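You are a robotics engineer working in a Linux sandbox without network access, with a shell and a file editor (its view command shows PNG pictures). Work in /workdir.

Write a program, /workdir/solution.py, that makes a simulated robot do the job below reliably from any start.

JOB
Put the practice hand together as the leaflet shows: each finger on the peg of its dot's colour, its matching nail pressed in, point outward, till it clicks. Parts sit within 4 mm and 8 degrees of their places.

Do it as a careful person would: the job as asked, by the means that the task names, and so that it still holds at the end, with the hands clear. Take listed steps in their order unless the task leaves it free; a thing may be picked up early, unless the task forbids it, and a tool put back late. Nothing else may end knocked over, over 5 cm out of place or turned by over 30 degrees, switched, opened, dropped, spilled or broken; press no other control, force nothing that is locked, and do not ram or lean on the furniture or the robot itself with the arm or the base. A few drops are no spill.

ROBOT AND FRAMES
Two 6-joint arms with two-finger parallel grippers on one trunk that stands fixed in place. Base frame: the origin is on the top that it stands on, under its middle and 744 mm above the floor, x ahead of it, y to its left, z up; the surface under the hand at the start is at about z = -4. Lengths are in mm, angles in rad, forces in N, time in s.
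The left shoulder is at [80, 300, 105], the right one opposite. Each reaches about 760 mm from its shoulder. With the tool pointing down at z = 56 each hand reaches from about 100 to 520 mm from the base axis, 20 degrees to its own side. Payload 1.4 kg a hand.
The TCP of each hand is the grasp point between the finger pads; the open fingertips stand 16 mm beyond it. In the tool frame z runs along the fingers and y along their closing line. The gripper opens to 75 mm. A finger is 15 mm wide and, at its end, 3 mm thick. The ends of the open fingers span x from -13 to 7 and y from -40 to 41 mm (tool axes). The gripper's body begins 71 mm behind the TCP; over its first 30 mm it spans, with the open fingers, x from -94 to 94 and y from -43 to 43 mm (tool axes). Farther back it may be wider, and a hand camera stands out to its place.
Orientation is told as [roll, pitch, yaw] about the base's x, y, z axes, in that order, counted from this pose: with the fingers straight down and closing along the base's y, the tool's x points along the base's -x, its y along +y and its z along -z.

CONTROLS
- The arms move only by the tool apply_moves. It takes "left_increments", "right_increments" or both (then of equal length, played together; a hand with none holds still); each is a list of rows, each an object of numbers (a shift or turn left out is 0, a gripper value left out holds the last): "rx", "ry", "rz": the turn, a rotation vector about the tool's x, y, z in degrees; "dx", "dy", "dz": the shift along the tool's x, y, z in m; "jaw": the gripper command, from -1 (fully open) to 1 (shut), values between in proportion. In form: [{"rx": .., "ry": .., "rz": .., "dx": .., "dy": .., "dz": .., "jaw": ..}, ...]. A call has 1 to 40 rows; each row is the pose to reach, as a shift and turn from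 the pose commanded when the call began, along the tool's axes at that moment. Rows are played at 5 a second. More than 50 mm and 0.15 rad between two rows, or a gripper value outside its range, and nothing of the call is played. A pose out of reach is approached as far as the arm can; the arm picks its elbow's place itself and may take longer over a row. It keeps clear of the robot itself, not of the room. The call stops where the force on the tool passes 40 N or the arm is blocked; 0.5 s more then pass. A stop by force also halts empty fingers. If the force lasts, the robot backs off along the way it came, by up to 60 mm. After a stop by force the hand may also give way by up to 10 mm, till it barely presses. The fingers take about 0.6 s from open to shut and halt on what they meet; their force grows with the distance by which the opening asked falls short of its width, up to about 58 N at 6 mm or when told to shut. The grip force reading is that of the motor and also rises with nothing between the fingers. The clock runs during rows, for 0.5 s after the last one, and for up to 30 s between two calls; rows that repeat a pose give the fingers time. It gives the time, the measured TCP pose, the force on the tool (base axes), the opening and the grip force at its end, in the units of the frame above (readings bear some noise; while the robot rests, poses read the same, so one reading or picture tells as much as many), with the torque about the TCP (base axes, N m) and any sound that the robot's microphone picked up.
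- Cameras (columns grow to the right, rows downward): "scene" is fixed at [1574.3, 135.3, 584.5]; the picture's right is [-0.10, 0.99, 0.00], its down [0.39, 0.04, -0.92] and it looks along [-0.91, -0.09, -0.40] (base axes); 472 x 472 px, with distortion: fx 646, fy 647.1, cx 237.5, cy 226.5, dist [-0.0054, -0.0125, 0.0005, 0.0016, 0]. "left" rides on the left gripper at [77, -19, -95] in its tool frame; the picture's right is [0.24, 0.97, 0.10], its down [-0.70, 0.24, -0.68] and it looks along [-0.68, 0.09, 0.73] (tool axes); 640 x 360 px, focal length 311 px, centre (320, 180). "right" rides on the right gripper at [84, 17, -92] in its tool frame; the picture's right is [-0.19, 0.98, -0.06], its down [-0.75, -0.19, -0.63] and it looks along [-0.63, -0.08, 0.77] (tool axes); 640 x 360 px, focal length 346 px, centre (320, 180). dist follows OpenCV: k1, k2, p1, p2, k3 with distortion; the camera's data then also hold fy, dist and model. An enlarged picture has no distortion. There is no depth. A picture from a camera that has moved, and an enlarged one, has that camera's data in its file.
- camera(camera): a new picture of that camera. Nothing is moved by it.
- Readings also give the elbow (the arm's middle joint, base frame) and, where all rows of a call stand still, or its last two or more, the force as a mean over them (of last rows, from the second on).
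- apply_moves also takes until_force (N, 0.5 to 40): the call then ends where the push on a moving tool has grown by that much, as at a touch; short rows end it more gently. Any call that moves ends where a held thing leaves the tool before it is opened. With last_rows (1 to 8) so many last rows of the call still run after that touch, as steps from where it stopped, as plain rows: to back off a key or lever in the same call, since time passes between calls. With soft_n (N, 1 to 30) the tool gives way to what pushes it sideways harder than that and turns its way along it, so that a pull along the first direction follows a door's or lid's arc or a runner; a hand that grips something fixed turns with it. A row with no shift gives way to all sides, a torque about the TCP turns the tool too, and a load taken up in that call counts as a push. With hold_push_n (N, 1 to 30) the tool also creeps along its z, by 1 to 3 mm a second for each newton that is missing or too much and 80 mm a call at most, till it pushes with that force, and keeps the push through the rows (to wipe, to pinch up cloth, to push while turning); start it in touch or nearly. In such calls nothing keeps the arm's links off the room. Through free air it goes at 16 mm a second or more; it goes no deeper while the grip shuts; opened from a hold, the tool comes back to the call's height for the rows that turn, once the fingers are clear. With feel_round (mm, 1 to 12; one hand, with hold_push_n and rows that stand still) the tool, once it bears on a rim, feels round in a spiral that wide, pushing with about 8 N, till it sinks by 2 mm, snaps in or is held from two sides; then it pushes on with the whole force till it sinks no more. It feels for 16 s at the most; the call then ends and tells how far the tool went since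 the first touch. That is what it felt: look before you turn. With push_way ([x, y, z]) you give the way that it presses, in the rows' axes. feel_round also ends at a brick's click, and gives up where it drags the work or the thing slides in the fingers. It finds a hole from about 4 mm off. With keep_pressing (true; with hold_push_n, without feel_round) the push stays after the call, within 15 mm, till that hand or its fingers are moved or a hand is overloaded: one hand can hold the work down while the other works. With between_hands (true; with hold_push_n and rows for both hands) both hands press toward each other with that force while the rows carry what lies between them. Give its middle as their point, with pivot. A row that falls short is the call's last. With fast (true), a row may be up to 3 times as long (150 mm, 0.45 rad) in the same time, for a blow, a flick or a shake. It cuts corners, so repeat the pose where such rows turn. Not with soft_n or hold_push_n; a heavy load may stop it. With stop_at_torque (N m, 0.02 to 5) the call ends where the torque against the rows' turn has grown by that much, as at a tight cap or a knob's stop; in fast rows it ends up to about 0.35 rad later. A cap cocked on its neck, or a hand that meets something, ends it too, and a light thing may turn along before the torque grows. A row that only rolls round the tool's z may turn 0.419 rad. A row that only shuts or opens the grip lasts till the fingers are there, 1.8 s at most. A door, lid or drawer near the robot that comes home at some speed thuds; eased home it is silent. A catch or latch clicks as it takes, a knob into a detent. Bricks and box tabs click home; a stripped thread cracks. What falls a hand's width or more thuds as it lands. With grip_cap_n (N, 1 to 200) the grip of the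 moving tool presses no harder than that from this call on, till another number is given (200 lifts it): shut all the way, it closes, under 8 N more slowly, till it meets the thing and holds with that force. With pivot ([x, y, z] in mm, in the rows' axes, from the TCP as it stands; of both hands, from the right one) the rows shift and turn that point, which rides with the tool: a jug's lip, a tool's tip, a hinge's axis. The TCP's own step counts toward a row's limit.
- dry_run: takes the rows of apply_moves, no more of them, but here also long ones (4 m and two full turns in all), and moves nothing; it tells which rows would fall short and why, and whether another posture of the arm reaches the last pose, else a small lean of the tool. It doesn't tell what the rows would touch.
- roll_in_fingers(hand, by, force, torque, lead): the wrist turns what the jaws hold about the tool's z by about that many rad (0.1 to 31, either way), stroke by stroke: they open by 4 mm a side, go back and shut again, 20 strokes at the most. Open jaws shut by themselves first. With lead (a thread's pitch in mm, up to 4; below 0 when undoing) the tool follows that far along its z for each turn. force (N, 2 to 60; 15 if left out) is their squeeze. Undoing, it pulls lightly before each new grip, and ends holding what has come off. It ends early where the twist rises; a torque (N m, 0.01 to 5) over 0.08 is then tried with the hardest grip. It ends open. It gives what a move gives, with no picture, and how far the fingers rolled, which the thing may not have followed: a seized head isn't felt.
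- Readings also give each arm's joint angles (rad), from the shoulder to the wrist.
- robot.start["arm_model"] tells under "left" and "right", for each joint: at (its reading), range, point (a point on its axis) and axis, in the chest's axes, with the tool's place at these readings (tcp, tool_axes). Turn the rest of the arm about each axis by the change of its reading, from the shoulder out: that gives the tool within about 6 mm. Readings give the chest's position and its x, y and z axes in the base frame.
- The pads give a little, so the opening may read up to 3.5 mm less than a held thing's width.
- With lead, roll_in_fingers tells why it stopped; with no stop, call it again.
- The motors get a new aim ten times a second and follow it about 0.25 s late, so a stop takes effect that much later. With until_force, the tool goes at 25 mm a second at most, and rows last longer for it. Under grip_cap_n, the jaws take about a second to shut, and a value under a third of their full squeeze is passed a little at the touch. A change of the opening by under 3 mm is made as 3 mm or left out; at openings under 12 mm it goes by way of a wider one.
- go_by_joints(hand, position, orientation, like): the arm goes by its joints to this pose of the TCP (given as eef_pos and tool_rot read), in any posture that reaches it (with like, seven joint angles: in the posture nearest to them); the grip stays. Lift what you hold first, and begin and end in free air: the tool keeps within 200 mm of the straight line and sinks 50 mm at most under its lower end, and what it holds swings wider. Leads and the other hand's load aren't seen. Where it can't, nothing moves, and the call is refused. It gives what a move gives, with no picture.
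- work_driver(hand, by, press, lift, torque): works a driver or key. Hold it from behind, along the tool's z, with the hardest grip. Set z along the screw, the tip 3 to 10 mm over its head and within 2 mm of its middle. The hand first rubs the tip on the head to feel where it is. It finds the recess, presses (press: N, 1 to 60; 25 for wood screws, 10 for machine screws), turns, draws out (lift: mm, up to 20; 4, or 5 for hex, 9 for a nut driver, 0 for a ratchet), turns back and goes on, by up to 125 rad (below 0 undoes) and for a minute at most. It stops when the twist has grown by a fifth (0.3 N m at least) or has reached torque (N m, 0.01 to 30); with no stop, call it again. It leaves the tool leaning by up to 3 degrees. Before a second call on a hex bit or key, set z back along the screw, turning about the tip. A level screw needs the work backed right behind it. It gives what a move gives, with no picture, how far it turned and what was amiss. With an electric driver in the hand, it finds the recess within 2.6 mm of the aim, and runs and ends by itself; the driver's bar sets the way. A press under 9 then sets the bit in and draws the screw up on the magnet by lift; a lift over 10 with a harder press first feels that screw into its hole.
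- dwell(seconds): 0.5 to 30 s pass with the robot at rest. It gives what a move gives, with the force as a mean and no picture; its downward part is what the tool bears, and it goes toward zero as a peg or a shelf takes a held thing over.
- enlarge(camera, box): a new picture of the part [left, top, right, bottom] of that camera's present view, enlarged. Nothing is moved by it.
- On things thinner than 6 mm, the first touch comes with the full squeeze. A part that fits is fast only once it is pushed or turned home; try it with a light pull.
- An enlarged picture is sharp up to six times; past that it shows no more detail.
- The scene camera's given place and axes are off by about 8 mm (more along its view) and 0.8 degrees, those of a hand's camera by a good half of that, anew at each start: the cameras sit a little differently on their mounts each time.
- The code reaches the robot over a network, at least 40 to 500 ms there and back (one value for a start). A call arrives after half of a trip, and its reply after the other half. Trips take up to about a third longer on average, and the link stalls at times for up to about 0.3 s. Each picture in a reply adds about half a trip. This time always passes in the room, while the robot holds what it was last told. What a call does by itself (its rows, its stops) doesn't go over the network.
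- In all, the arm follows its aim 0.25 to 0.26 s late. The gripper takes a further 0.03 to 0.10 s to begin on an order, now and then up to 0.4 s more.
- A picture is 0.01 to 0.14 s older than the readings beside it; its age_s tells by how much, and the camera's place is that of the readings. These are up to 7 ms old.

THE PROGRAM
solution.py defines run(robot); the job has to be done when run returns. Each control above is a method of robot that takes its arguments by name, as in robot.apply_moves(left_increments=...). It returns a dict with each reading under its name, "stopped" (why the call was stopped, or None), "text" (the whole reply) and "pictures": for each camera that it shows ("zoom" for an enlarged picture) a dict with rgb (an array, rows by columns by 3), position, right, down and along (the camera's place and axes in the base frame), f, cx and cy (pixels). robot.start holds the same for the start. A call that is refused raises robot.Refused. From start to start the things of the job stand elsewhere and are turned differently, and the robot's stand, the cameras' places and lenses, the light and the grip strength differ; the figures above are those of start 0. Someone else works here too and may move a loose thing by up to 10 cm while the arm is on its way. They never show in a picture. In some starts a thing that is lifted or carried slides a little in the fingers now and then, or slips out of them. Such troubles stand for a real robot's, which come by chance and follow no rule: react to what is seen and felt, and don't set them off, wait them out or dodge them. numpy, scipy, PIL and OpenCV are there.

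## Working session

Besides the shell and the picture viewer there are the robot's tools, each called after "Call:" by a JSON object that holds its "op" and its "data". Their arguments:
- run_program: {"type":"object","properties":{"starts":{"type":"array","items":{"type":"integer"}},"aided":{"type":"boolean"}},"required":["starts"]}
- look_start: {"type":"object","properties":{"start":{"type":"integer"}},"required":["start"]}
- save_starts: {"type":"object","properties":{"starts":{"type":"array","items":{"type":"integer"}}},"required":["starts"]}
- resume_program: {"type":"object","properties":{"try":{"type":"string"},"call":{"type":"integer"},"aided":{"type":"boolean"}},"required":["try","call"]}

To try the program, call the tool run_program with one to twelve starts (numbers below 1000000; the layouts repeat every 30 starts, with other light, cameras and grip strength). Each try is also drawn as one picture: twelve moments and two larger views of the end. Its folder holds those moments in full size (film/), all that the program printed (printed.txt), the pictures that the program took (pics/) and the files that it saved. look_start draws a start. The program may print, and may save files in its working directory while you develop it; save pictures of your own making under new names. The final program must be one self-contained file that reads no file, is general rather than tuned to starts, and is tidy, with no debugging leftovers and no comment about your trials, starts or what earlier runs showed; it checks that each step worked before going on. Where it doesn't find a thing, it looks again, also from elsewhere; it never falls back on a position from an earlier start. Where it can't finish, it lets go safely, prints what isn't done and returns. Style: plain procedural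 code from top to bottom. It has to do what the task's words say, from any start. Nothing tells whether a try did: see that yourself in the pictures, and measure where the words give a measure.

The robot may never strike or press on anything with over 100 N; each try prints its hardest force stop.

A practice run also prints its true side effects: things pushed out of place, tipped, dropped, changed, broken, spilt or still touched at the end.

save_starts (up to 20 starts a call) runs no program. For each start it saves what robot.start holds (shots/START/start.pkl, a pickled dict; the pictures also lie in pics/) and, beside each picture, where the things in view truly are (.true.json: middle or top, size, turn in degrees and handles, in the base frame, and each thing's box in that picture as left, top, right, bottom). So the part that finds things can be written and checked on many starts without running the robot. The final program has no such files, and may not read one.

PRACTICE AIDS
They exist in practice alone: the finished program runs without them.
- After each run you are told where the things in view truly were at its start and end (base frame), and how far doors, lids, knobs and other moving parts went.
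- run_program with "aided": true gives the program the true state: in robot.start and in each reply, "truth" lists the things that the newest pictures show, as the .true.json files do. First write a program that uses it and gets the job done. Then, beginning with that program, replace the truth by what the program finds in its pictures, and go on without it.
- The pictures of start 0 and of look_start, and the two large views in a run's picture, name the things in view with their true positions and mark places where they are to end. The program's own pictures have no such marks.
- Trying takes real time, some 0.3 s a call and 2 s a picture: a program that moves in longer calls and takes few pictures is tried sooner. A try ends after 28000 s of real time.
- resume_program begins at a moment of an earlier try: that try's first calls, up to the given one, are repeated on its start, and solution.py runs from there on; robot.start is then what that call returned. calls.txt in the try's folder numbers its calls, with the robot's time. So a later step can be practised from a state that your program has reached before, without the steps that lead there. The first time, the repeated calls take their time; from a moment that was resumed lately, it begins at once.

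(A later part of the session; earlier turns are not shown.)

```bash
cd /workdir && ls -la . dev dev/core runs && cat dev/core/10_base.py dev/core/20_shapes.py
```

```text
.:
total 40
drwxr-xr-x  7 agent agent 4096 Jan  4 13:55 .
drwxr-xr-x 22 root  root  4096 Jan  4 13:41 ..
drwxr-xr-x  3 agent agent 4096 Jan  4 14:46 dev
drwxr-xr-x  2 agent agent 4096 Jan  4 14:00 pics
drwxr-xr-x 15 agent agent 4096 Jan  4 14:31 runs
drwxr-xr-x 42 agent agent 4096 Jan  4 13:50 shots
-rw-r--r--  1 agent agent 6369 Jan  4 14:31 solution.py
drwxr-xr-x  3 agent agent 4096 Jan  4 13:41 start0

dev:
total 3916
drwxr-xr-x 3 agent agent    4096 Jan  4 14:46 .
drwxr-xr-x 7 agent agent    4096 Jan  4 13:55 ..
-rw-r--r-- 1 agent agent   46635 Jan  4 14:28 C10.pkl
-rw-r--r-- 1 agent agent   32330 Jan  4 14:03 C7.pkl
-rw-r--r-- 1 agent agent  418308 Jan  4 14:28 K10.pkl
-rw-r--r-- 1 agent agent    3844 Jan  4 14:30 P.pkl
drwxr-xr-x 2 agent agent    4096 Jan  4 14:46 core
-rw-r--r-- 1 agent agent    4068 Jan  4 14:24 edge.py
-rw-r--r-- 1 agent agent    2447 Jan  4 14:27 k.py
-rw-r--r-- 1 agent agent    2340 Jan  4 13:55 kin.py
-rw-r--r-- 1 agent agent 1662818 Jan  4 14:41 leaf.pkl
-rw-r--r-- 1 agent agent     795 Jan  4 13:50 mont.py
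-rw-r--r-- 1 agent agent    7677 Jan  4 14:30 off.py
-rw-r--r-- 1 agent agent    1231 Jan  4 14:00 ortho.py
-rw-r--r-- 1 agent agent 1753112 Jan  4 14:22 palm.npy
-rw-r--r-- 1 agent agent     882 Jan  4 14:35 pl.py
-rw-r--r-- 1 agent agent    1734 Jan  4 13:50 plot.py
-rw-r--r-- 1 agent agent    4897 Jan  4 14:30 shapes.py
-rw-r--r-- 1 agent agent    1044 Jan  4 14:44 t.py
-rw-r--r-- 1 agent agent    2303 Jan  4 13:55 x0.py
-rw-r--r-- 1 agent agent    5782 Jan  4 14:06 x1.py
-rw-r--r-- 1 agent agent    5588 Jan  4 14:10 x2.py

dev/core:
total 40
drwxr-xr-x 2 agent agent  4096 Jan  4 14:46 .
drwxr-xr-x 3 agent agent  4096 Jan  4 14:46 ..
-rw-r--r-- 1 agent agent  1887 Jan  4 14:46 10_base.py
-rw-r--r-- 1 agent agent  7587 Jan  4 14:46 20_shapes.py
-rw-r--r-- 1 agent agent  7235 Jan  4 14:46 30_arm.py
-rw-r--r-- 1 agent agent 10076 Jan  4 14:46 40_outline.py

runs:
total 60
drwxr-xr-x 15 agent agent 4096 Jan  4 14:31 .
drwxr-xr-x  7 agent agent 4096 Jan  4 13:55 ..
drwxr-xr-x  3 agent agent 4096 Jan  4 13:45 002_start1
drwxr-xr-x  4 agent agent 4096 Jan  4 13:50 004_start4
drwxr-xr-x  4 agent agent 4096 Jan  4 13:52 005_start4
drwxr-xr-x  4 agent agent 4096 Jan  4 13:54 006_start4
drwxr-xr-x  4 agent agent 4096 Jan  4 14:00 007_start2
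drwxr-xr-x  4 agent agent 4096 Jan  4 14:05 008_start4
drwxr-xr-x  4 agent agent 4096 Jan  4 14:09 009_start4
drwxr-xr-x  4 agent agent 4096 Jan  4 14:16 010_start11
drwxr-xr-x  4 agent agent 4096 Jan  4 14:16 010_start17
drwxr-xr-x  4 agent agent 4096 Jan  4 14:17 010_start7
drwxr-xr-x  4 agent agent 4096 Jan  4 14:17 010_start9
drwxr-xr-x  4 agent agent 4096 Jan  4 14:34 011_start17
drwxr-xr-x  4 agent agent 4096 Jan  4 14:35 011_start9
"""Put the practice hand together: five fingers on their pegs, then five nails into the tips.

The hand cameras find the things by their colours and measure them by their outlines. One Kalman
filter holds where the things lie, how large they are and how far the arms' readings are off, so
the arms are steered in true places. The world frame is the base frame with z = 0 on the table.
"""
import itertools

import cv2
import numpy as np
from scipy.spatial import ConvexHull
from scipy.spatial.transform import Rotation

HANDS = ('left', 'right')
COLOURS = ('teal', 'blue', 'yellow', 'purple', 'red')  # in the order of the leaflet's steps
DOWN = np.diag([-1.0, 1.0, -1.0, 1.0])  # the tool pointing straight down

ARMS = {}  # hand -> its geometry, its last command and its last readings
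THINGS = {}  # name -> what carries it, its pose on that, and its shape
BELIEF = {}  # the filter: mean 'x', covariance 'cov', and each unknown's 'slot' in them


# ---------------------------------------------------------------- geometry

def pose(rotation, position):
    T = np.eye(4)
    T[:3, :3], T[:3, 3] = rotation, position
    return T


def twist(d):
    """The pose given by a shift and a rotation vector."""
    return pose(cv2.Rodrigues(np.array(d[3:], float))[0], d[:3])


def untwist(T):
    return np.r_[T[:3, 3], Rotation.from_matrix(T[:3, :3]).as_rotvec()]


def at(x=0.0, y=0.0, z=0.0, yaw=0.0):
    return twist([x, y, z, 0, 0, yaw])


def turn(axis, angle):
    return twist(np.eye(6)[3 + axis] * angle)


def scaled(factor):
    return np.diag([factor, factor, factor, 1.0])


def rigid(T):
    """The pose without its scale."""
    return T @ scaled(1 / np.linalg.norm(T[:3, 0]))


def moved(T, points):
    return np.asarray(points, float) @ T[:3, :3].T + T[:3, 3]


def heading(T):
    return np.arctan2(-T[0, 1], T[1, 1])


def unit(v):
    return v / np.linalg.norm(v)


# ---------------------------------------------------------------- the kit's shapes, at size 1
# A finger's origin is the mouth of its socket, a nail's the end of its tab; both point along -y.

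PAINT = {'table': (170, 145, 185), 'black': (45, 45, 48), 'jaw': (40, 40, 42),
         'skin': (210, 150, 110), 'slot': (80, 45, 25), 'grey': (185, 185, 185),
         'white': (220, 215, 210), 'red': (190, 25, 30), 'yellow': (220, 175, 25),
         'teal': (25, 150, 135), 'blue': (35, 70, 190), 'purple': (95, 35, 160)}
PAINTS = list(PAINT)
FINGER = {'teal': (95.5, 9.82, 51.1), 'blue': (88.5, 9.39, 47.6), 'yellow': (83.5, 9.6, 45.1),
          'purple': (69.5, 8.54, 37.8), 'red': (65.5, 11.22, 35.7)}  # length, half width, knuckle
NAIL = {'teal': 7.5, 'blue': 7.16, 'yellow': 7.35, 'purple': 6.51, 'red': 8.56}  # half width
PEG = {'teal': (-2.13, -11.95, 5), 'blue': (-26.66, -8.91, -9), 'yellow': (22.37, -6.74, 19),
       'purple': (-50.27, -0.57, -25), 'red': (44.26, 36.66, 52)}  # x, y, degrees on the board
STAND = {'teal': (-23.42, -69.93), 'blue': (23.42, 38.12), 'yellow': (-23.42, 74.14),
         'purple': (23.42, -33.95), 'red': (-23.42, 2.1)}  # x, y on the holder
PLATE_TOP, PEG_HEIGHT, STAND_FLOOR = 12.0, 11.05, 13.3
SOCKET_FROM_ROOT, SLOT_FROM_TIP, NAIL_BED, TAB_LENGTH = 12.0, 10.5, 12.0, 5.0
FINGER_TOP, NAIL_TOP = 20.9, 9.1
FINGER_SECTION = [(.452, 0), (.787, .1), (.956, .248), (1, .555), (.943, .768), (.785, .902), (.427, 1)]
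NAIL_SECTION = [(.666, 0), (.958, .222), (1, .592), (.937, .774), (.666, .941), (.235, 1)]
NAIL_RINGS = [(8.21, .52, 5.18, 7.98), (6.53, .839, 5, 8.68), (2.52, 1, 5, 9.08), (-7.52, 1, 5, 9.1),
              (-14.53, .823, 4.9, 8.56), (-19.57, .522, 5.08, 7.75), (-21.56, .252, 5.34, 7.07)]
PALM = [(-44.5, 14.6, 14.8), (-55.2, 21.2, 18.5), (-56.2, 48.8, 18.6), (-40.4, 101.4, 16.8),
        (8.1, 99.8, 15.2), (28.6, 67.3, 21.6), (26.4, 14.7, 15.2), (-48.3, 14.6, 25.5),
        (-55.9, 21.7, 27.6), (-56.4, 38, 31.1), (-54.8, 61.4, 33.4), (-47.5, 78.6, 37.2),
        (-40.1, 101.4, 36), (11.3, 102.6, 36.4), (26.5, 67.5, 37.3), (28.1, 40.1, 31.9),
        (26.8, 20, 30.4), (30.3, 14.7, 26.1), (-12.8, 14.7, 30.8), (-44.5, 18.6, 33.7),
        (17.5, 17.4, 32.8), (-11.7, 22.9, 36.7), (-48.3, 49.1, 39.4), (14.6, 50.2, 39.9),
        (-12, 60, 44.3), (-31.8, 102.2, 46.2), (1.2, 99.5, 47.9)]
# Cuts through a jaw: z; back x, front x and y of its inner face; the same of its outer face.
JAW = [(16.3, -5, 3.7, .56, -5, 5.64, 2.19), (14.72, -5.7, 6.01, -.06, -6, 6.11, 3),
       (-11.77, -29.11, 11, .75, -25, 6.18, 7.68), (-26.96, -42.97, 8.2, 1.9, -36, 6.52, 13.7),
       (-53.87, -67.89, 10.77, 3.43, -55, 6.27, 25.18), (-66, -78, -20, 4.8, -75, -1.6, 29.8)]
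JAW_TIP = 16.3


def solid(corners, paint, trust=0.0, lead=0.0):
    """A convex piece. Its outline weighs `trust` in a fit; it shows through `lead` mm of cover."""
    corners = np.asarray(corners, float)
    faces = np.unique(ConvexHull(corners).equations.round(5), axis=0)
    return dict(corners=corners, faces=faces, paint=PAINTS.index(paint), trust=trust, lead=lead)


def block(*levels):
    """The corners of stacked rectangles, each given as half width, half length and height."""
    return np.array([(i * x, j * y, z) for x, y, z in levels for i in (-1, 1) for j in (-1, 1)])


def rounded_block(x, y, low, high, radius):
    ways = np.array([unit(np.array(w)) for w in itertools.product((0, 1), repeat=3) if any(w)])
    corner = np.array([x, y, (high - low) / 2]) - radius + radius * ways
    return np.vstack([corner * s for s in itertools.product((-1, 1), repeat=3)]) + [0, 0, (low + high) / 2]


def rings(section, half_width, rows):
    """Cuts through a part, each given as y, share of the width, and lowest and highest z."""
    x, t = np.vstack([section, np.array(section) * [-1, 1]]).T
    return [np.c_[x * share * half_width, x * 0 + y, low + t * (high - low)] for y, share, low, high in rows]


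def seat_of(name):
    """The thing that takes this finger or nail, and the part's pose on it."""
    colour, kind = name.split()
    if kind == 'finger':
        x, y, degrees = PEG[colour]
        return 'board', at(x, y, PLATE_TOP, np.radians(degrees))
    y = SOCKET_FROM_ROOT + SLOT_FROM_TIP - FINGER[colour][0]
    return colour + ' finger', at(0, y, NAIL_BED - TAB_LENGTH)


def finger_shape(colour):
    length, half_width, knuckle = FINGER[colour]
    rows = [(0, .732, 2.12, 16.88), (3.53, .944, 0, 19.72), (11.54, 1, 0, 20.73), (26.13, .943, 0, 18.91),
            (knuckle - 4.94, .915, 0, 18), (knuckle, .963, 0, 18.6), (knuckle + 4.25, .886, 0, 17),
            (length - 21.3, .867, 0, 15.45), (length - 18.9, .847, 0, 12.05), (length - 5, .81, 0, 12.05),
            (length - 1.5, .64, 1.07, 11.08), (length, .378, 3.08, 9.06)]
    cuts = rings(FINGER_SECTION, half_width, [(SOCKET_FROM_ROOT - r[0],) + r[1:] for r in rows])
    a = np.arange(20) * np.pi / 10
    dot = [(4.18 * np.cos(t), SOCKET_FROM_ROOT - 11.5 + 4.18 * np.sin(t), z)
           for t in a for z in (FINGER_TOP - .63, FINGER_TOP)]
    slot = block((2.34, 4.84, 11.08), (2.34, 4.84, 11.1)) + [0, seat_of(colour + ' nail')[1][1, 3], 0]
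    pieces = [solid(np.vstack(pair), 'skin', .6) for pair in zip(cuts, cuts[1:])]
    pieces += [solid(dot, colour, 1, 2), solid(slot, 'slot', .6, 3)]
    rough = [np.vstack([cuts[k][[0, 2, 4, 6, 7, 9, 11, 13]] for k in part]) for part in ((0, 2, 7), (8, 9, 11))]
    return pieces, [solid(corners, 'skin') for corners in rough]


def shape_of(name):
    """A thing's pieces as the cameras see them, and as the arms keep clear of them."""
    colour, kind = name.split()[0], name.split()[-1]
    if kind == 'finger':
        return finger_shape(colour)
    if kind == 'nail':
        pieces = [solid(np.vstack(rings(NAIL_SECTION, NAIL[colour], NAIL_RINGS)), colour, 1),
                  solid(block((1.4, 3.9, 0), (2, 4.5, TAB_LENGTH)), 'white')]
        rough = rings([(1, 0), (1, 1)], NAIL[colour], NAIL_RINGS[::2])
        return pieces, [solid(np.vstack(rough), colour), pieces[1]]
    if kind == 'board':
        peg = block((3.04, 8.04, 0), (3.04, 8.04, 9), (1.86, 6.86, PEG_HEIGHT))
        pegs = [solid(moved(seat_of(c + ' finger')[1], peg), c, 1) for c in COLOURS]
        palm = solid(PALM, 'skin', .1)
        pieces = [solid(rounded_block(103, 115, 2.1, PLATE_TOP, 2.85), 'black', .4),
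                  solid(rounded_block(32.2, 7.1, PLATE_TOP, 52.1, 5.7) + [-14.1, 106.2, 0], 'white', .1)]
        rough = [solid(block((103, 115, 0), (103, 115, PLATE_TOP)), 'black'),
                 solid(block((32, 7, 0), (32, 7, 52)) + [-14, 106, 0], 'white')]
        return pieces + pegs + [palm], rough + pegs + [palm]
    if kind == 'holder':
        stands = [solid(block((4.2, 7, 5), (4.2, 7, 18)) + [x, y, 0], 'grey') for x, y in STAND.values()]
        return ([solid(rounded_block(45, 97.5, 0, 5.1, 1.3), 'grey', .3)] + stands,
                [solid(block((45, 97.5, 0), (45, 97.5, 5)), 'grey')] + stands)
    tent = [(x, y, z) for x in (-222, 222) for y, z in ((-107, 0), (54, 285), (108, 0))]
    return [], [solid(tent, 'white')]


def jaw_cuts(opening):
    """The corners of the cuts through both jaws, in the tool frame: jaw, cut, corner, xyz."""
    cuts = np.array([[(a, y, z), (b, y, z), (c, w, z), (d, w, z)] for z, a, b, y, c, d, w in JAW])
    cuts = cuts + [0, opening / 2, 0]
    return np.array([cuts, cuts * [1, -1, 1]])


def jaw_shape(opening):
    return [solid(np.vstack(pair), 'jaw', 1.0 if pair[1][0, 2] > -60 else 0.0)
            for jaw in jaw_cuts(opening) for pair in zip(jaw, jaw[1:])]
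```

```bash
cd /workdir && cat dev/core/30_arm.py dev/core/40_outline.py
```

```text
# ---------------------------------------------------------------- the arms
# A posture is: azimuth, shoulder (from upright), elbow, wrist pitch, wrist side, roll.

def read_tool(reply, hand):
    rotation = Rotation.from_euler('xyz', reply[hand + '_tool_rot']).as_matrix()
    return pose(rotation, reply[hand + '_eef_pos']) @ DOWN


def describe_arm(start, hand):
    model = start['arm_model'][hand]
    lift = np.array([0, 0, start['chest position'][2]])
    point, axis = np.array(model['point']) + lift, np.array(model['axis'])
    tool = pose(np.array(model['tool_axes']).T, np.array(model['tcp']) + lift)
    wrist = point[6] + axis[6] * ((point[5] - point[6]) @ axis[6])
    arm = dict(foot=np.r_[point[0, :2], point[1, 2]], out=np.linalg.norm(point[1, :2] - point[0, :2]),
               lengths=np.linalg.norm([point[3] - point[1], point[4] - point[3], wrist - point[4]], axis=1),
               wrist=moved(np.linalg.inv(tool), wrist))
    used = [0, 1, 3, 4, 5, 6]
    sense = np.sign([axis[0, 2], 1, 1, 1, axis[5] @ np.cross(wrist - point[4], axis[4]), -axis[6] @ tool[:3, 2]])
    room = np.array(model['range'])[used] - np.array(model['at'])[used, None]
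    arm['range'] = np.sort(posture(arm, tool)[:, None] + sense[:, None] * room, axis=1)
    picture = start['pictures'][hand]
    axes = Rotation.from_matrix(np.c_[picture['right'], picture['down'], picture['along']]).as_matrix()
    arm['mount'] = np.linalg.inv(read_tool(start, hand)) @ pose(axes, picture['position'])
    return arm


def posture(arm, tool):
    """The posture in which the arm reads this tool pose, or None if it is too far."""
    wrist = moved(tool, arm['wrist']) - arm['foot']
    azimuth = np.arctan2(wrist[1], wrist[0])
    flat = at(yaw=-azimuth)[:3, :3]
    (r, _, z), (x, _, along) = flat @ wrist, (flat @ tool[:3, :3]).T
    upper, fore, neck = arm['lengths']
    side, slope = np.arcsin(np.clip(along[1], -1, 1)), np.pi - np.arctan2(along[0], -along[2])
    r, z = r - arm['out'] - neck * np.sin(slope), z - neck * np.cos(slope)
    span = np.hypot(r, z)
    if not abs(upper - fore) < span < upper + fore:
        return None
    shoulder = np.arctan2(r, z) - np.arccos((upper ** 2 + span ** 2 - fore ** 2) / (2 * upper * span))
    elbow = np.pi - np.arccos((upper ** 2 + fore ** 2 - span ** 2) / (2 * upper * fore))
    x = x @ (turn(1, slope) @ turn(0, -side))[:3, :3]
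    return np.array([azimuth, shoulder, elbow, slope - shoulder - elbow, side, np.arctan2(-x[1], x[0])])


def skeleton(arm, q):
    """The tool pose of a posture, and a point on each joint's axis with that axis."""
    T = at(*arm['foot'], q[0])
    points, axes = [T[:3, 3]], [T[:3, 2]]
    T = T @ at(arm['out'])
    for angle, length in zip(q[1:4], arm['lengths']):
        points.append(T[:3, 3])
        axes.append(T[:3, 1])
        T = T @ twist([length * np.sin(angle), 0, length * np.cos(angle), 0, angle, 0])
    T = T @ turn(0, -q[4])
    tool = T @ at(yaw=-q[5]) @ at(*-arm['wrist'])
    return tool, np.array(points + [T[:3, 3]] * 2), np.array(axes + [-T[:3, 0], -T[:3, 2]])


def weight_torque(points, axes, place):
    """The torque on each joint, in N m, of one newton that pulls down at a place."""
    lever = place - points
    return (lever[:, 0] * axes[:, 1] - lever[:, 1] * axes[:, 0]) / 1000


def true_skeleton(hand, q, x=None):
    """Where the arm truly is when it reads this posture."""
    arm, error = ARMS[hand], unknowns(hand, x)
    tool, points, axes = skeleton(arm, q)
    loads = ((1, 10, (points[1] + points[2]) / 2), (2, 10, (points[2] + points[3]) / 2),
             (3, 4, points[4]), (5, 8, moved(tool, (-35, 0, -100))))
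    torque = sum(n * weight_torque(points, axes, place) * (np.arange(6) <= joint) for joint, n, place in loads)
    tool, points, axes = skeleton(arm, q + error[JOINTS] + np.repeat(FLEX + error[SAG], 3) * torque)
    stand = at(*arm['foot']) @ twist(error[BASE]) @ at(*-arm['foot'])
    return stand @ tool @ twist(error[WOBBLE]), moved(stand, points), axes


def tool_now(hand):
    return true_skeleton(hand, ARMS[hand]['q'])[0]


def reach(hand, tool, spare=0.04):
    """The posture that truly puts the tool at a pose, or None if the joints cannot take it."""
    arm, guess = ARMS[hand], tool
    for _ in range(3):
        q = posture(arm, guess)
        if q is None:
            return None
        guess = tool @ np.linalg.inv(true_skeleton(hand, q)[0]) @ guess
    q = posture(arm, guess)
    if q is None or q[2] < 0.3 or (q < arm['range'][:, 0] + spare).any() or (q > arm['range'][:, 1] - spare).any():
        return None
    return q


# ---------------------------------------------------------------- what is believed

# An arm's unknown errors: joint zeros, stand, sag, camera bracket, and what is left in one posture.
JOINTS, BASE, SAG, LENS, WOBBLE = slice(0, 6), slice(6, 12), slice(12, 14), slice(14, 20), slice(20, 26)
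FLEX = np.array([0.001, 0.014])  # rad per N m, of the large joints and of the wrist
WOBBLE_SPREAD = [.4, .4, .3, .002, .002, .0025]
ARM_SPREAD = ([.01, .012, .012, .045, .03, .04] + [10, 6, 8, .005, .017, .004] + [.0004, .003]
              + [3.5, 3.5, 6, .004, .004, .004] + WOBBLE_SPREAD)
PARTS = [colour + kind for kind in (' finger', ' nail') for colour in COLOURS]
NAMES = ['board', 'holder', 'leaflet'] + PARTS
SHAPES = {name: shape_of(name) for name in NAMES}


def begin_belief():
    spreads = {'left': ARM_SPREAD, 'right': ARM_SPREAD, 'size': [.05], **{name: [0] * 6 for name in NAMES}}
    ends = np.cumsum([len(s) for s in spreads.values()])
    BELIEF['slot'] = {key: np.arange(end - len(s), end) for (key, s), end in zip(spreads.items(), ends)}
    BELIEF['x'] = np.zeros(ends[-1])
    BELIEF['cov'] = np.diag(np.concatenate(list(spreads.values())) ** 2)
    THINGS.clear()


def unknowns(key, x=None):
    return (BELIEF['x'] if x is None else x)[BELIEF['slot'][key]]


def kit_size(x=None):
    return 1 + unknowns('size', x)[0]


def restart(slot, spread):
    BELIEF['x'][slot] = BELIEF['cov'][slot] = BELIEF['cov'][:, slot] = 0
    BELIEF['cov'][slot, slot] = np.square(spread)


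def put(name, parent, local, spread):
    """Believe that a thing has this pose on the table (parent None), on a thing or in a hand."""
    THINGS[name] = dict(parent=parent, local=local)
    restart(BELIEF['slot'][name], spread)


def loosen(name, spread):
    slot = BELIEF['slot'][name]
    BELIEF['cov'][slot, slot] += np.square(spread)


def local_pose(name, x=None):
    return THINGS[name]['local'] @ twist(unknowns(name, x))


def place_of(name, x=None):
    """The map from a thing's shape to the world: its pose, with the kit's size."""
    parent, local = THINGS[name]['parent'], local_pose(name, x)
    if parent in NAMES:
        return place_of(parent, x) @ local
    if parent in HANDS:
        local = true_skeleton(parent, ARMS[parent]['q'], x)[0] @ local
    return local if name == 'leaflet' else local @ scaled(kit_size(x))


def carriers(name):
    """The thing itself and all that carries it."""
    return [name] + carriers(THINGS[name]['parent']) if name in THINGS else [name] if name else []


def riders(name):
    """The thing itself and all that it carries."""
    return [other for other in THINGS if name in carriers(other)]


# ---------------------------------------------------------------- measuring by outlines

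def tones(rgb):
    """Two hues and a brightness, whose differences do not depend on the light."""
    r, g, b = np.moveaxis(np.log(np.asarray(rgb, np.float32) + 14), -1, 0)
    return np.stack([(r - b) * .707, (r + b - 2 * g) * .408, (r + g + b) * .2], -1)


TONE = tones(list(PAINT.values()))


def pixels(picture, points):
    """Where points of the camera's frame show in a picture."""
    return points[..., :2] / np.maximum(points[..., 2:], 1) * picture['f'] + picture['middle']


def rays(picture, uv):
    return np.c_[(uv - picture['middle']) / picture['f'], np.ones(len(uv))]


def camera_pose(view, x=None):
    hand = view['hand']
    return true_skeleton(hand, view['q'], x)[0] @ ARMS[hand]['mount'] @ twist(unknowns(hand, x)[LENS])


def in_camera(view, name, x=None):
    if name == 'jaws':
        return np.linalg.inv(ARMS[view['hand']]['mount'] @ twist(unknowns(view['hand'], x)[LENS]))
    return np.linalg.solve(camera_pose(view, x), place_of(name, x))


def develop(picture):
    return dict(rgb=picture['rgb'], f=picture['f'], middle=np.array([picture['cx'], picture['cy']]) - 0.5)


def take_view(robot, hand):
    arm = ARMS[hand]
    picture = develop(robot.camera(camera=hand)['pictures'][hand])
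    return dict(hand=hand, q=arm['q'], jaws=jaw_shape(arm['opening']), pictures=[picture])


def enlarge(robot, view, middle, half_height):
    """Add to a view the enlarged picture around a pixel."""
    size = np.array(view['pictures'][0]['rgb'].shape[1::-1])
    half = size / size[1] * np.clip(half_height, size[1] / 12, size[1] / 2)
    middle = np.clip(middle, half, size - half)
    box = [int(round(v)) for v in np.r_[middle - half, middle + half]]
    view['pictures'].append(develop(robot.enlarge(camera=view['hand'], box=box)['pictures']['zoom']))


def enlarge_on(robot, view, points, border):
    """Add to a view the enlarged picture that holds some places, with a border in mm."""
    picture, seen = view['pictures'][0], moved(np.linalg.inv(camera_pose(view)), points)
    uv = pixels(picture, seen)
    half = np.ptp(uv, axis=0) / 2 + border * picture['f'] / max(seen[:, 2].mean(), 50)
    enlarge(robot, view, (uv.min(0) + uv.max(0)) / 2, max(half[0] * 9 / 16, half[1]))


def first_hits(picture, uv, shown):
    """The paint and the owner of what each of these pixels shows."""
    way, depth = rays(picture, uv), np.full(len(uv), np.inf)
    paint, owner = np.zeros(len(uv), int), np.full(len(uv), -1)
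    for index, piece, back, low, high in shown:
        near = np.flatnonzero(((uv >= low) & (uv <= high)).all(1))
        if len(near):
            slope = way[near] @ (piece['faces'][:, :3] @ back[:3, :3]).T + 1e-12
            cut = -(piece['faces'] @ back[:, 3]) / slope
            enter, leave = np.where(slope < 0, cut, 0).max(1), np.where(slope > 0, cut, np.inf).min(1)
            hit = (enter < leave) & (enter - piece['lead'] < depth[near])
            near = near[hit]
            depth[near], paint[near], owner[near] = enter[hit] - piece['lead'], piece['paint'], index
    return paint, owner


def outline(picture, bodies, wanted):
    """Points along the visible outlines of the first `wanted` bodies, each (pieces, pose in the camera).

    A row holds: the point on its body, its pixel, the outward normal, the body, the trust, and
    the paints inside and outside.
    """
    size, shown, rows = np.array(picture['rgb'].shape[1::-1]), [], [np.zeros((0, 10))]
    for index, (pieces, T) in enumerate(bodies):
        back = np.linalg.inv(T)
        for piece in pieces:
            seen = moved(T, piece['corners'])
            uv, depth = pixels(picture, seen), seen[:, 2]
            low, high = uv.min(0), uv.max(0)
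            if depth.max() < 15 or (high < 0).any() or (low > size).any():
                continue
            shown.append((index, piece, back, low, high))
            if index >= wanted or piece['trust'] == 0:
                continue
            i = cv2.convexHull(uv.astype(np.float32), returnPoints=False)[:, 0]
            j = np.roll(i, -1)
            length = np.linalg.norm(uv[j] - uv[i], axis=1) * (np.minimum(depth[i], depth[j]) > 10)
            begin = np.r_[0, np.cumsum(length)]
            step = np.clip(begin[-1] / 20, 2, 6)
            along = np.arange(step / 2, begin[-1], step)
            side = np.searchsorted(begin, along, side='right') - 1
            i, j, share = i[side], j[side], (along - begin[side]) / length[side]
            run = uv[j] - uv[i]
            deep = (share * depth[i] / (share * depth[i] + (1 - share) * depth[j]))[:, None]
            rows.append(np.c_[piece['corners'][i] * (1 - deep) + piece['corners'][j] * deep,
                              uv[i] + share[:, None] * run, run[:, ::-1] * [1, -1] / length[side, None],
                              np.tile([index, piece['trust'], piece['paint']], (len(i), 1))])
    rows = np.vstack(rows)
    rows = rows[((rows[:, 3:5] > 4) & (rows[:, 3:5] < size - 5)).all(1)]
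    probes = np.vstack([rows[:, 3:5] + k * rows[:, 5:7] for k in (-1.0, 0.3, 2.5)])
    paint, owner = (a.reshape(3, -1) for a in first_hits(picture, probes, shown))
    keep = (owner[0] == rows[:, 7]) & (paint[0] == rows[:, 9]) & (paint[1] == paint[2])
    keep &= np.linalg.norm(TONE[paint[0]] - TONE[paint[2]], axis=1) > 0.12
    return np.c_[rows, paint[2]][keep]


def edges(soft, rows, span):
    """How far along its normal each outline point's edge shows, in pixels, and how clearly."""
    steps, each = np.arange(-span - 4, span + 5), np.arange(len(rows))
    grid = (rows[:, None, 3:5] + steps[:, None] * rows[:, None, 5:7]).astype(np.float32)
    rgb = cv2.remap(soft, grid, None, cv2.INTER_LINEAR, borderMode=cv2.BORDER_REPLICATE)
    contrast = TONE[rows[:, 9].astype(int)] - TONE[rows[:, 10].astype(int)]
    level = np.einsum('nsk,nk->ns', tones(rgb), contrast / (contrast ** 2).sum(1, keepdims=True))
    level = (level[:, :-2] + level[:, 1:-1] + level[:, 2:]) / 3
    fall = level[:, 1:-5] - level[:, 5:-1]
    best = np.argmax(fall * (1 - 0.4 * (steps[4:-4] / span) ** 2), axis=1)
    near = rgb[each[:, None], best[:, None] + np.arange(9)]
    level = np.einsum('nsk,nk->ns', near, near[:, 1:3].mean(1) - near[:, 6:8].mean(1))
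    slope = level[:, :-2] - level[:, 2:]
    peak = np.argmax(slope[:, 1:-1], axis=1) + 1
    a, b, c = slope[each, peak - 1], slope[each, peak], slope[each, peak + 1]
    offset = best - span + peak - 3 + np.clip(0.5 * (a - c) / np.minimum(a - 2 * b + c, -1e-6), -1, 1)
    strength = fall[each, best] * (best > 0) * (best < 2 * span)
    return offset, np.where(strength > 0.2, np.minimum(2 * strength, 1), 0)


def sensitivity(view, name):
    """The unknowns that move a thing in a camera's frame, and how each changes its pose there."""
    keys = {view['hand']} if name == 'jaws' else {view['hand'], 'size', *carriers(name)}
    slot = np.sort(np.concatenate([BELIEF['slot'][key] for key in keys]))
    nudged = BELIEF['x'] + 1e-5 * np.eye(len(BELIEF['x']))[slot]
    change = np.array([in_camera(view, name, x) for x in nudged]) - in_camera(view, name)
    return slot, change[:, :3].reshape(-1, 12).T / 1e-5


def fit(view, names, doubt):
    """Fit things that are up to `doubt` mm off to a view.

    Gives the new mean and covariance, and the share of each thing's outline that was found.
    """
    start, cov = BELIEF['x'], BELIEF['cov']
    x, links = start, [sensitivity(view, name) for name in names]
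    bodies = names + [other for other in ['jaws', *THINGS] if other not in names]
    softs = [cv2.GaussianBlur(p['rgb'].astype(np.float32), (0, 0), 0.8) for p in view['pictures']]
    for width in [doubt] + [w for w in doubt * 0.62 ** np.arange(12) if w > 0.5] + [0.4, 0.4]:
        poses = [in_camera(view, name, x) for name in bodies]
        scene = [(view['jaws'] if name == 'jaws' else SHAPES[name][0], T) for name, T in zip(bodies, poses)]
        H, g, tally = np.zeros_like(cov), np.zeros_like(x), np.zeros((len(names), 2))
        for picture, soft in zip(view['pictures'], softs):
            found = outline(picture, scene, len(names))
            for index, (slot, link) in enumerate(links):
                rows = found[found[:, 7] == index]
                if not len(rows):
                    continue
                seen = moved(poses[index], rows[:, :3])
                zoom = picture['f'] / seen[:, 2]
                span = int(np.clip(width * np.median(zoom), 3, 90))
                offset, clear = edges(soft, rows, span)
                noise = np.hypot(0.5, 0.1 * zoom)
                trust = rows[:, 8] * np.where((rows[:, 2] < 4.5) & (names[index] != 'jaws'), 0.5, 1)
                weight = 0.1 * clear * (trust / noise) ** 2
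                weight /= (1 + (offset / np.maximum(1.5 * noise, 0.5 * span * (width > 0.5))) ** 2) ** 2
                normal = rows[:, 5:7]
                slope = zoom[:, None] * np.c_[normal, -(normal * seen[:, :2]).sum(1) / seen[:, 2]]
                J = (slope[:, :, None] * np.c_[rows[:, :3], np.ones(len(rows))][:, None]).reshape(-1, 12) @ link
                H[np.ix_(slot, slot)] += J.T @ (J * weight[:, None])
                g[slot] += J.T @ (weight * offset)
                tally[index] += trust @ ((clear > 0) & (abs(offset) < 2.2 * noise)), trust.sum()
        gain = np.linalg.solve(np.eye(len(x)) + cov @ H, cov)
        x = start + gain @ (g + H @ (x - start))
    shares = {name: good / count for name, (good, count) in zip(names, tally) if count > 8}
    return x, (gain + gain.T) / 2, shares


def measure(view, names, doubt, least=0.5):
    """Update the belief by those of the things that a view confirms, and give their names."""
    restart(BELIEF['slot'][view['hand']][WOBBLE], WOBBLE_SPREAD)
    names = list(names)
    while names:
        x, cov, shares = fit(view, names, doubt)
        if all(share >= least for share in shares.values()):
            BELIEF.update(x=x, cov=cov)
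            return list(shares)
        names.remove(min(shares, key=shares.get))
    return []
```

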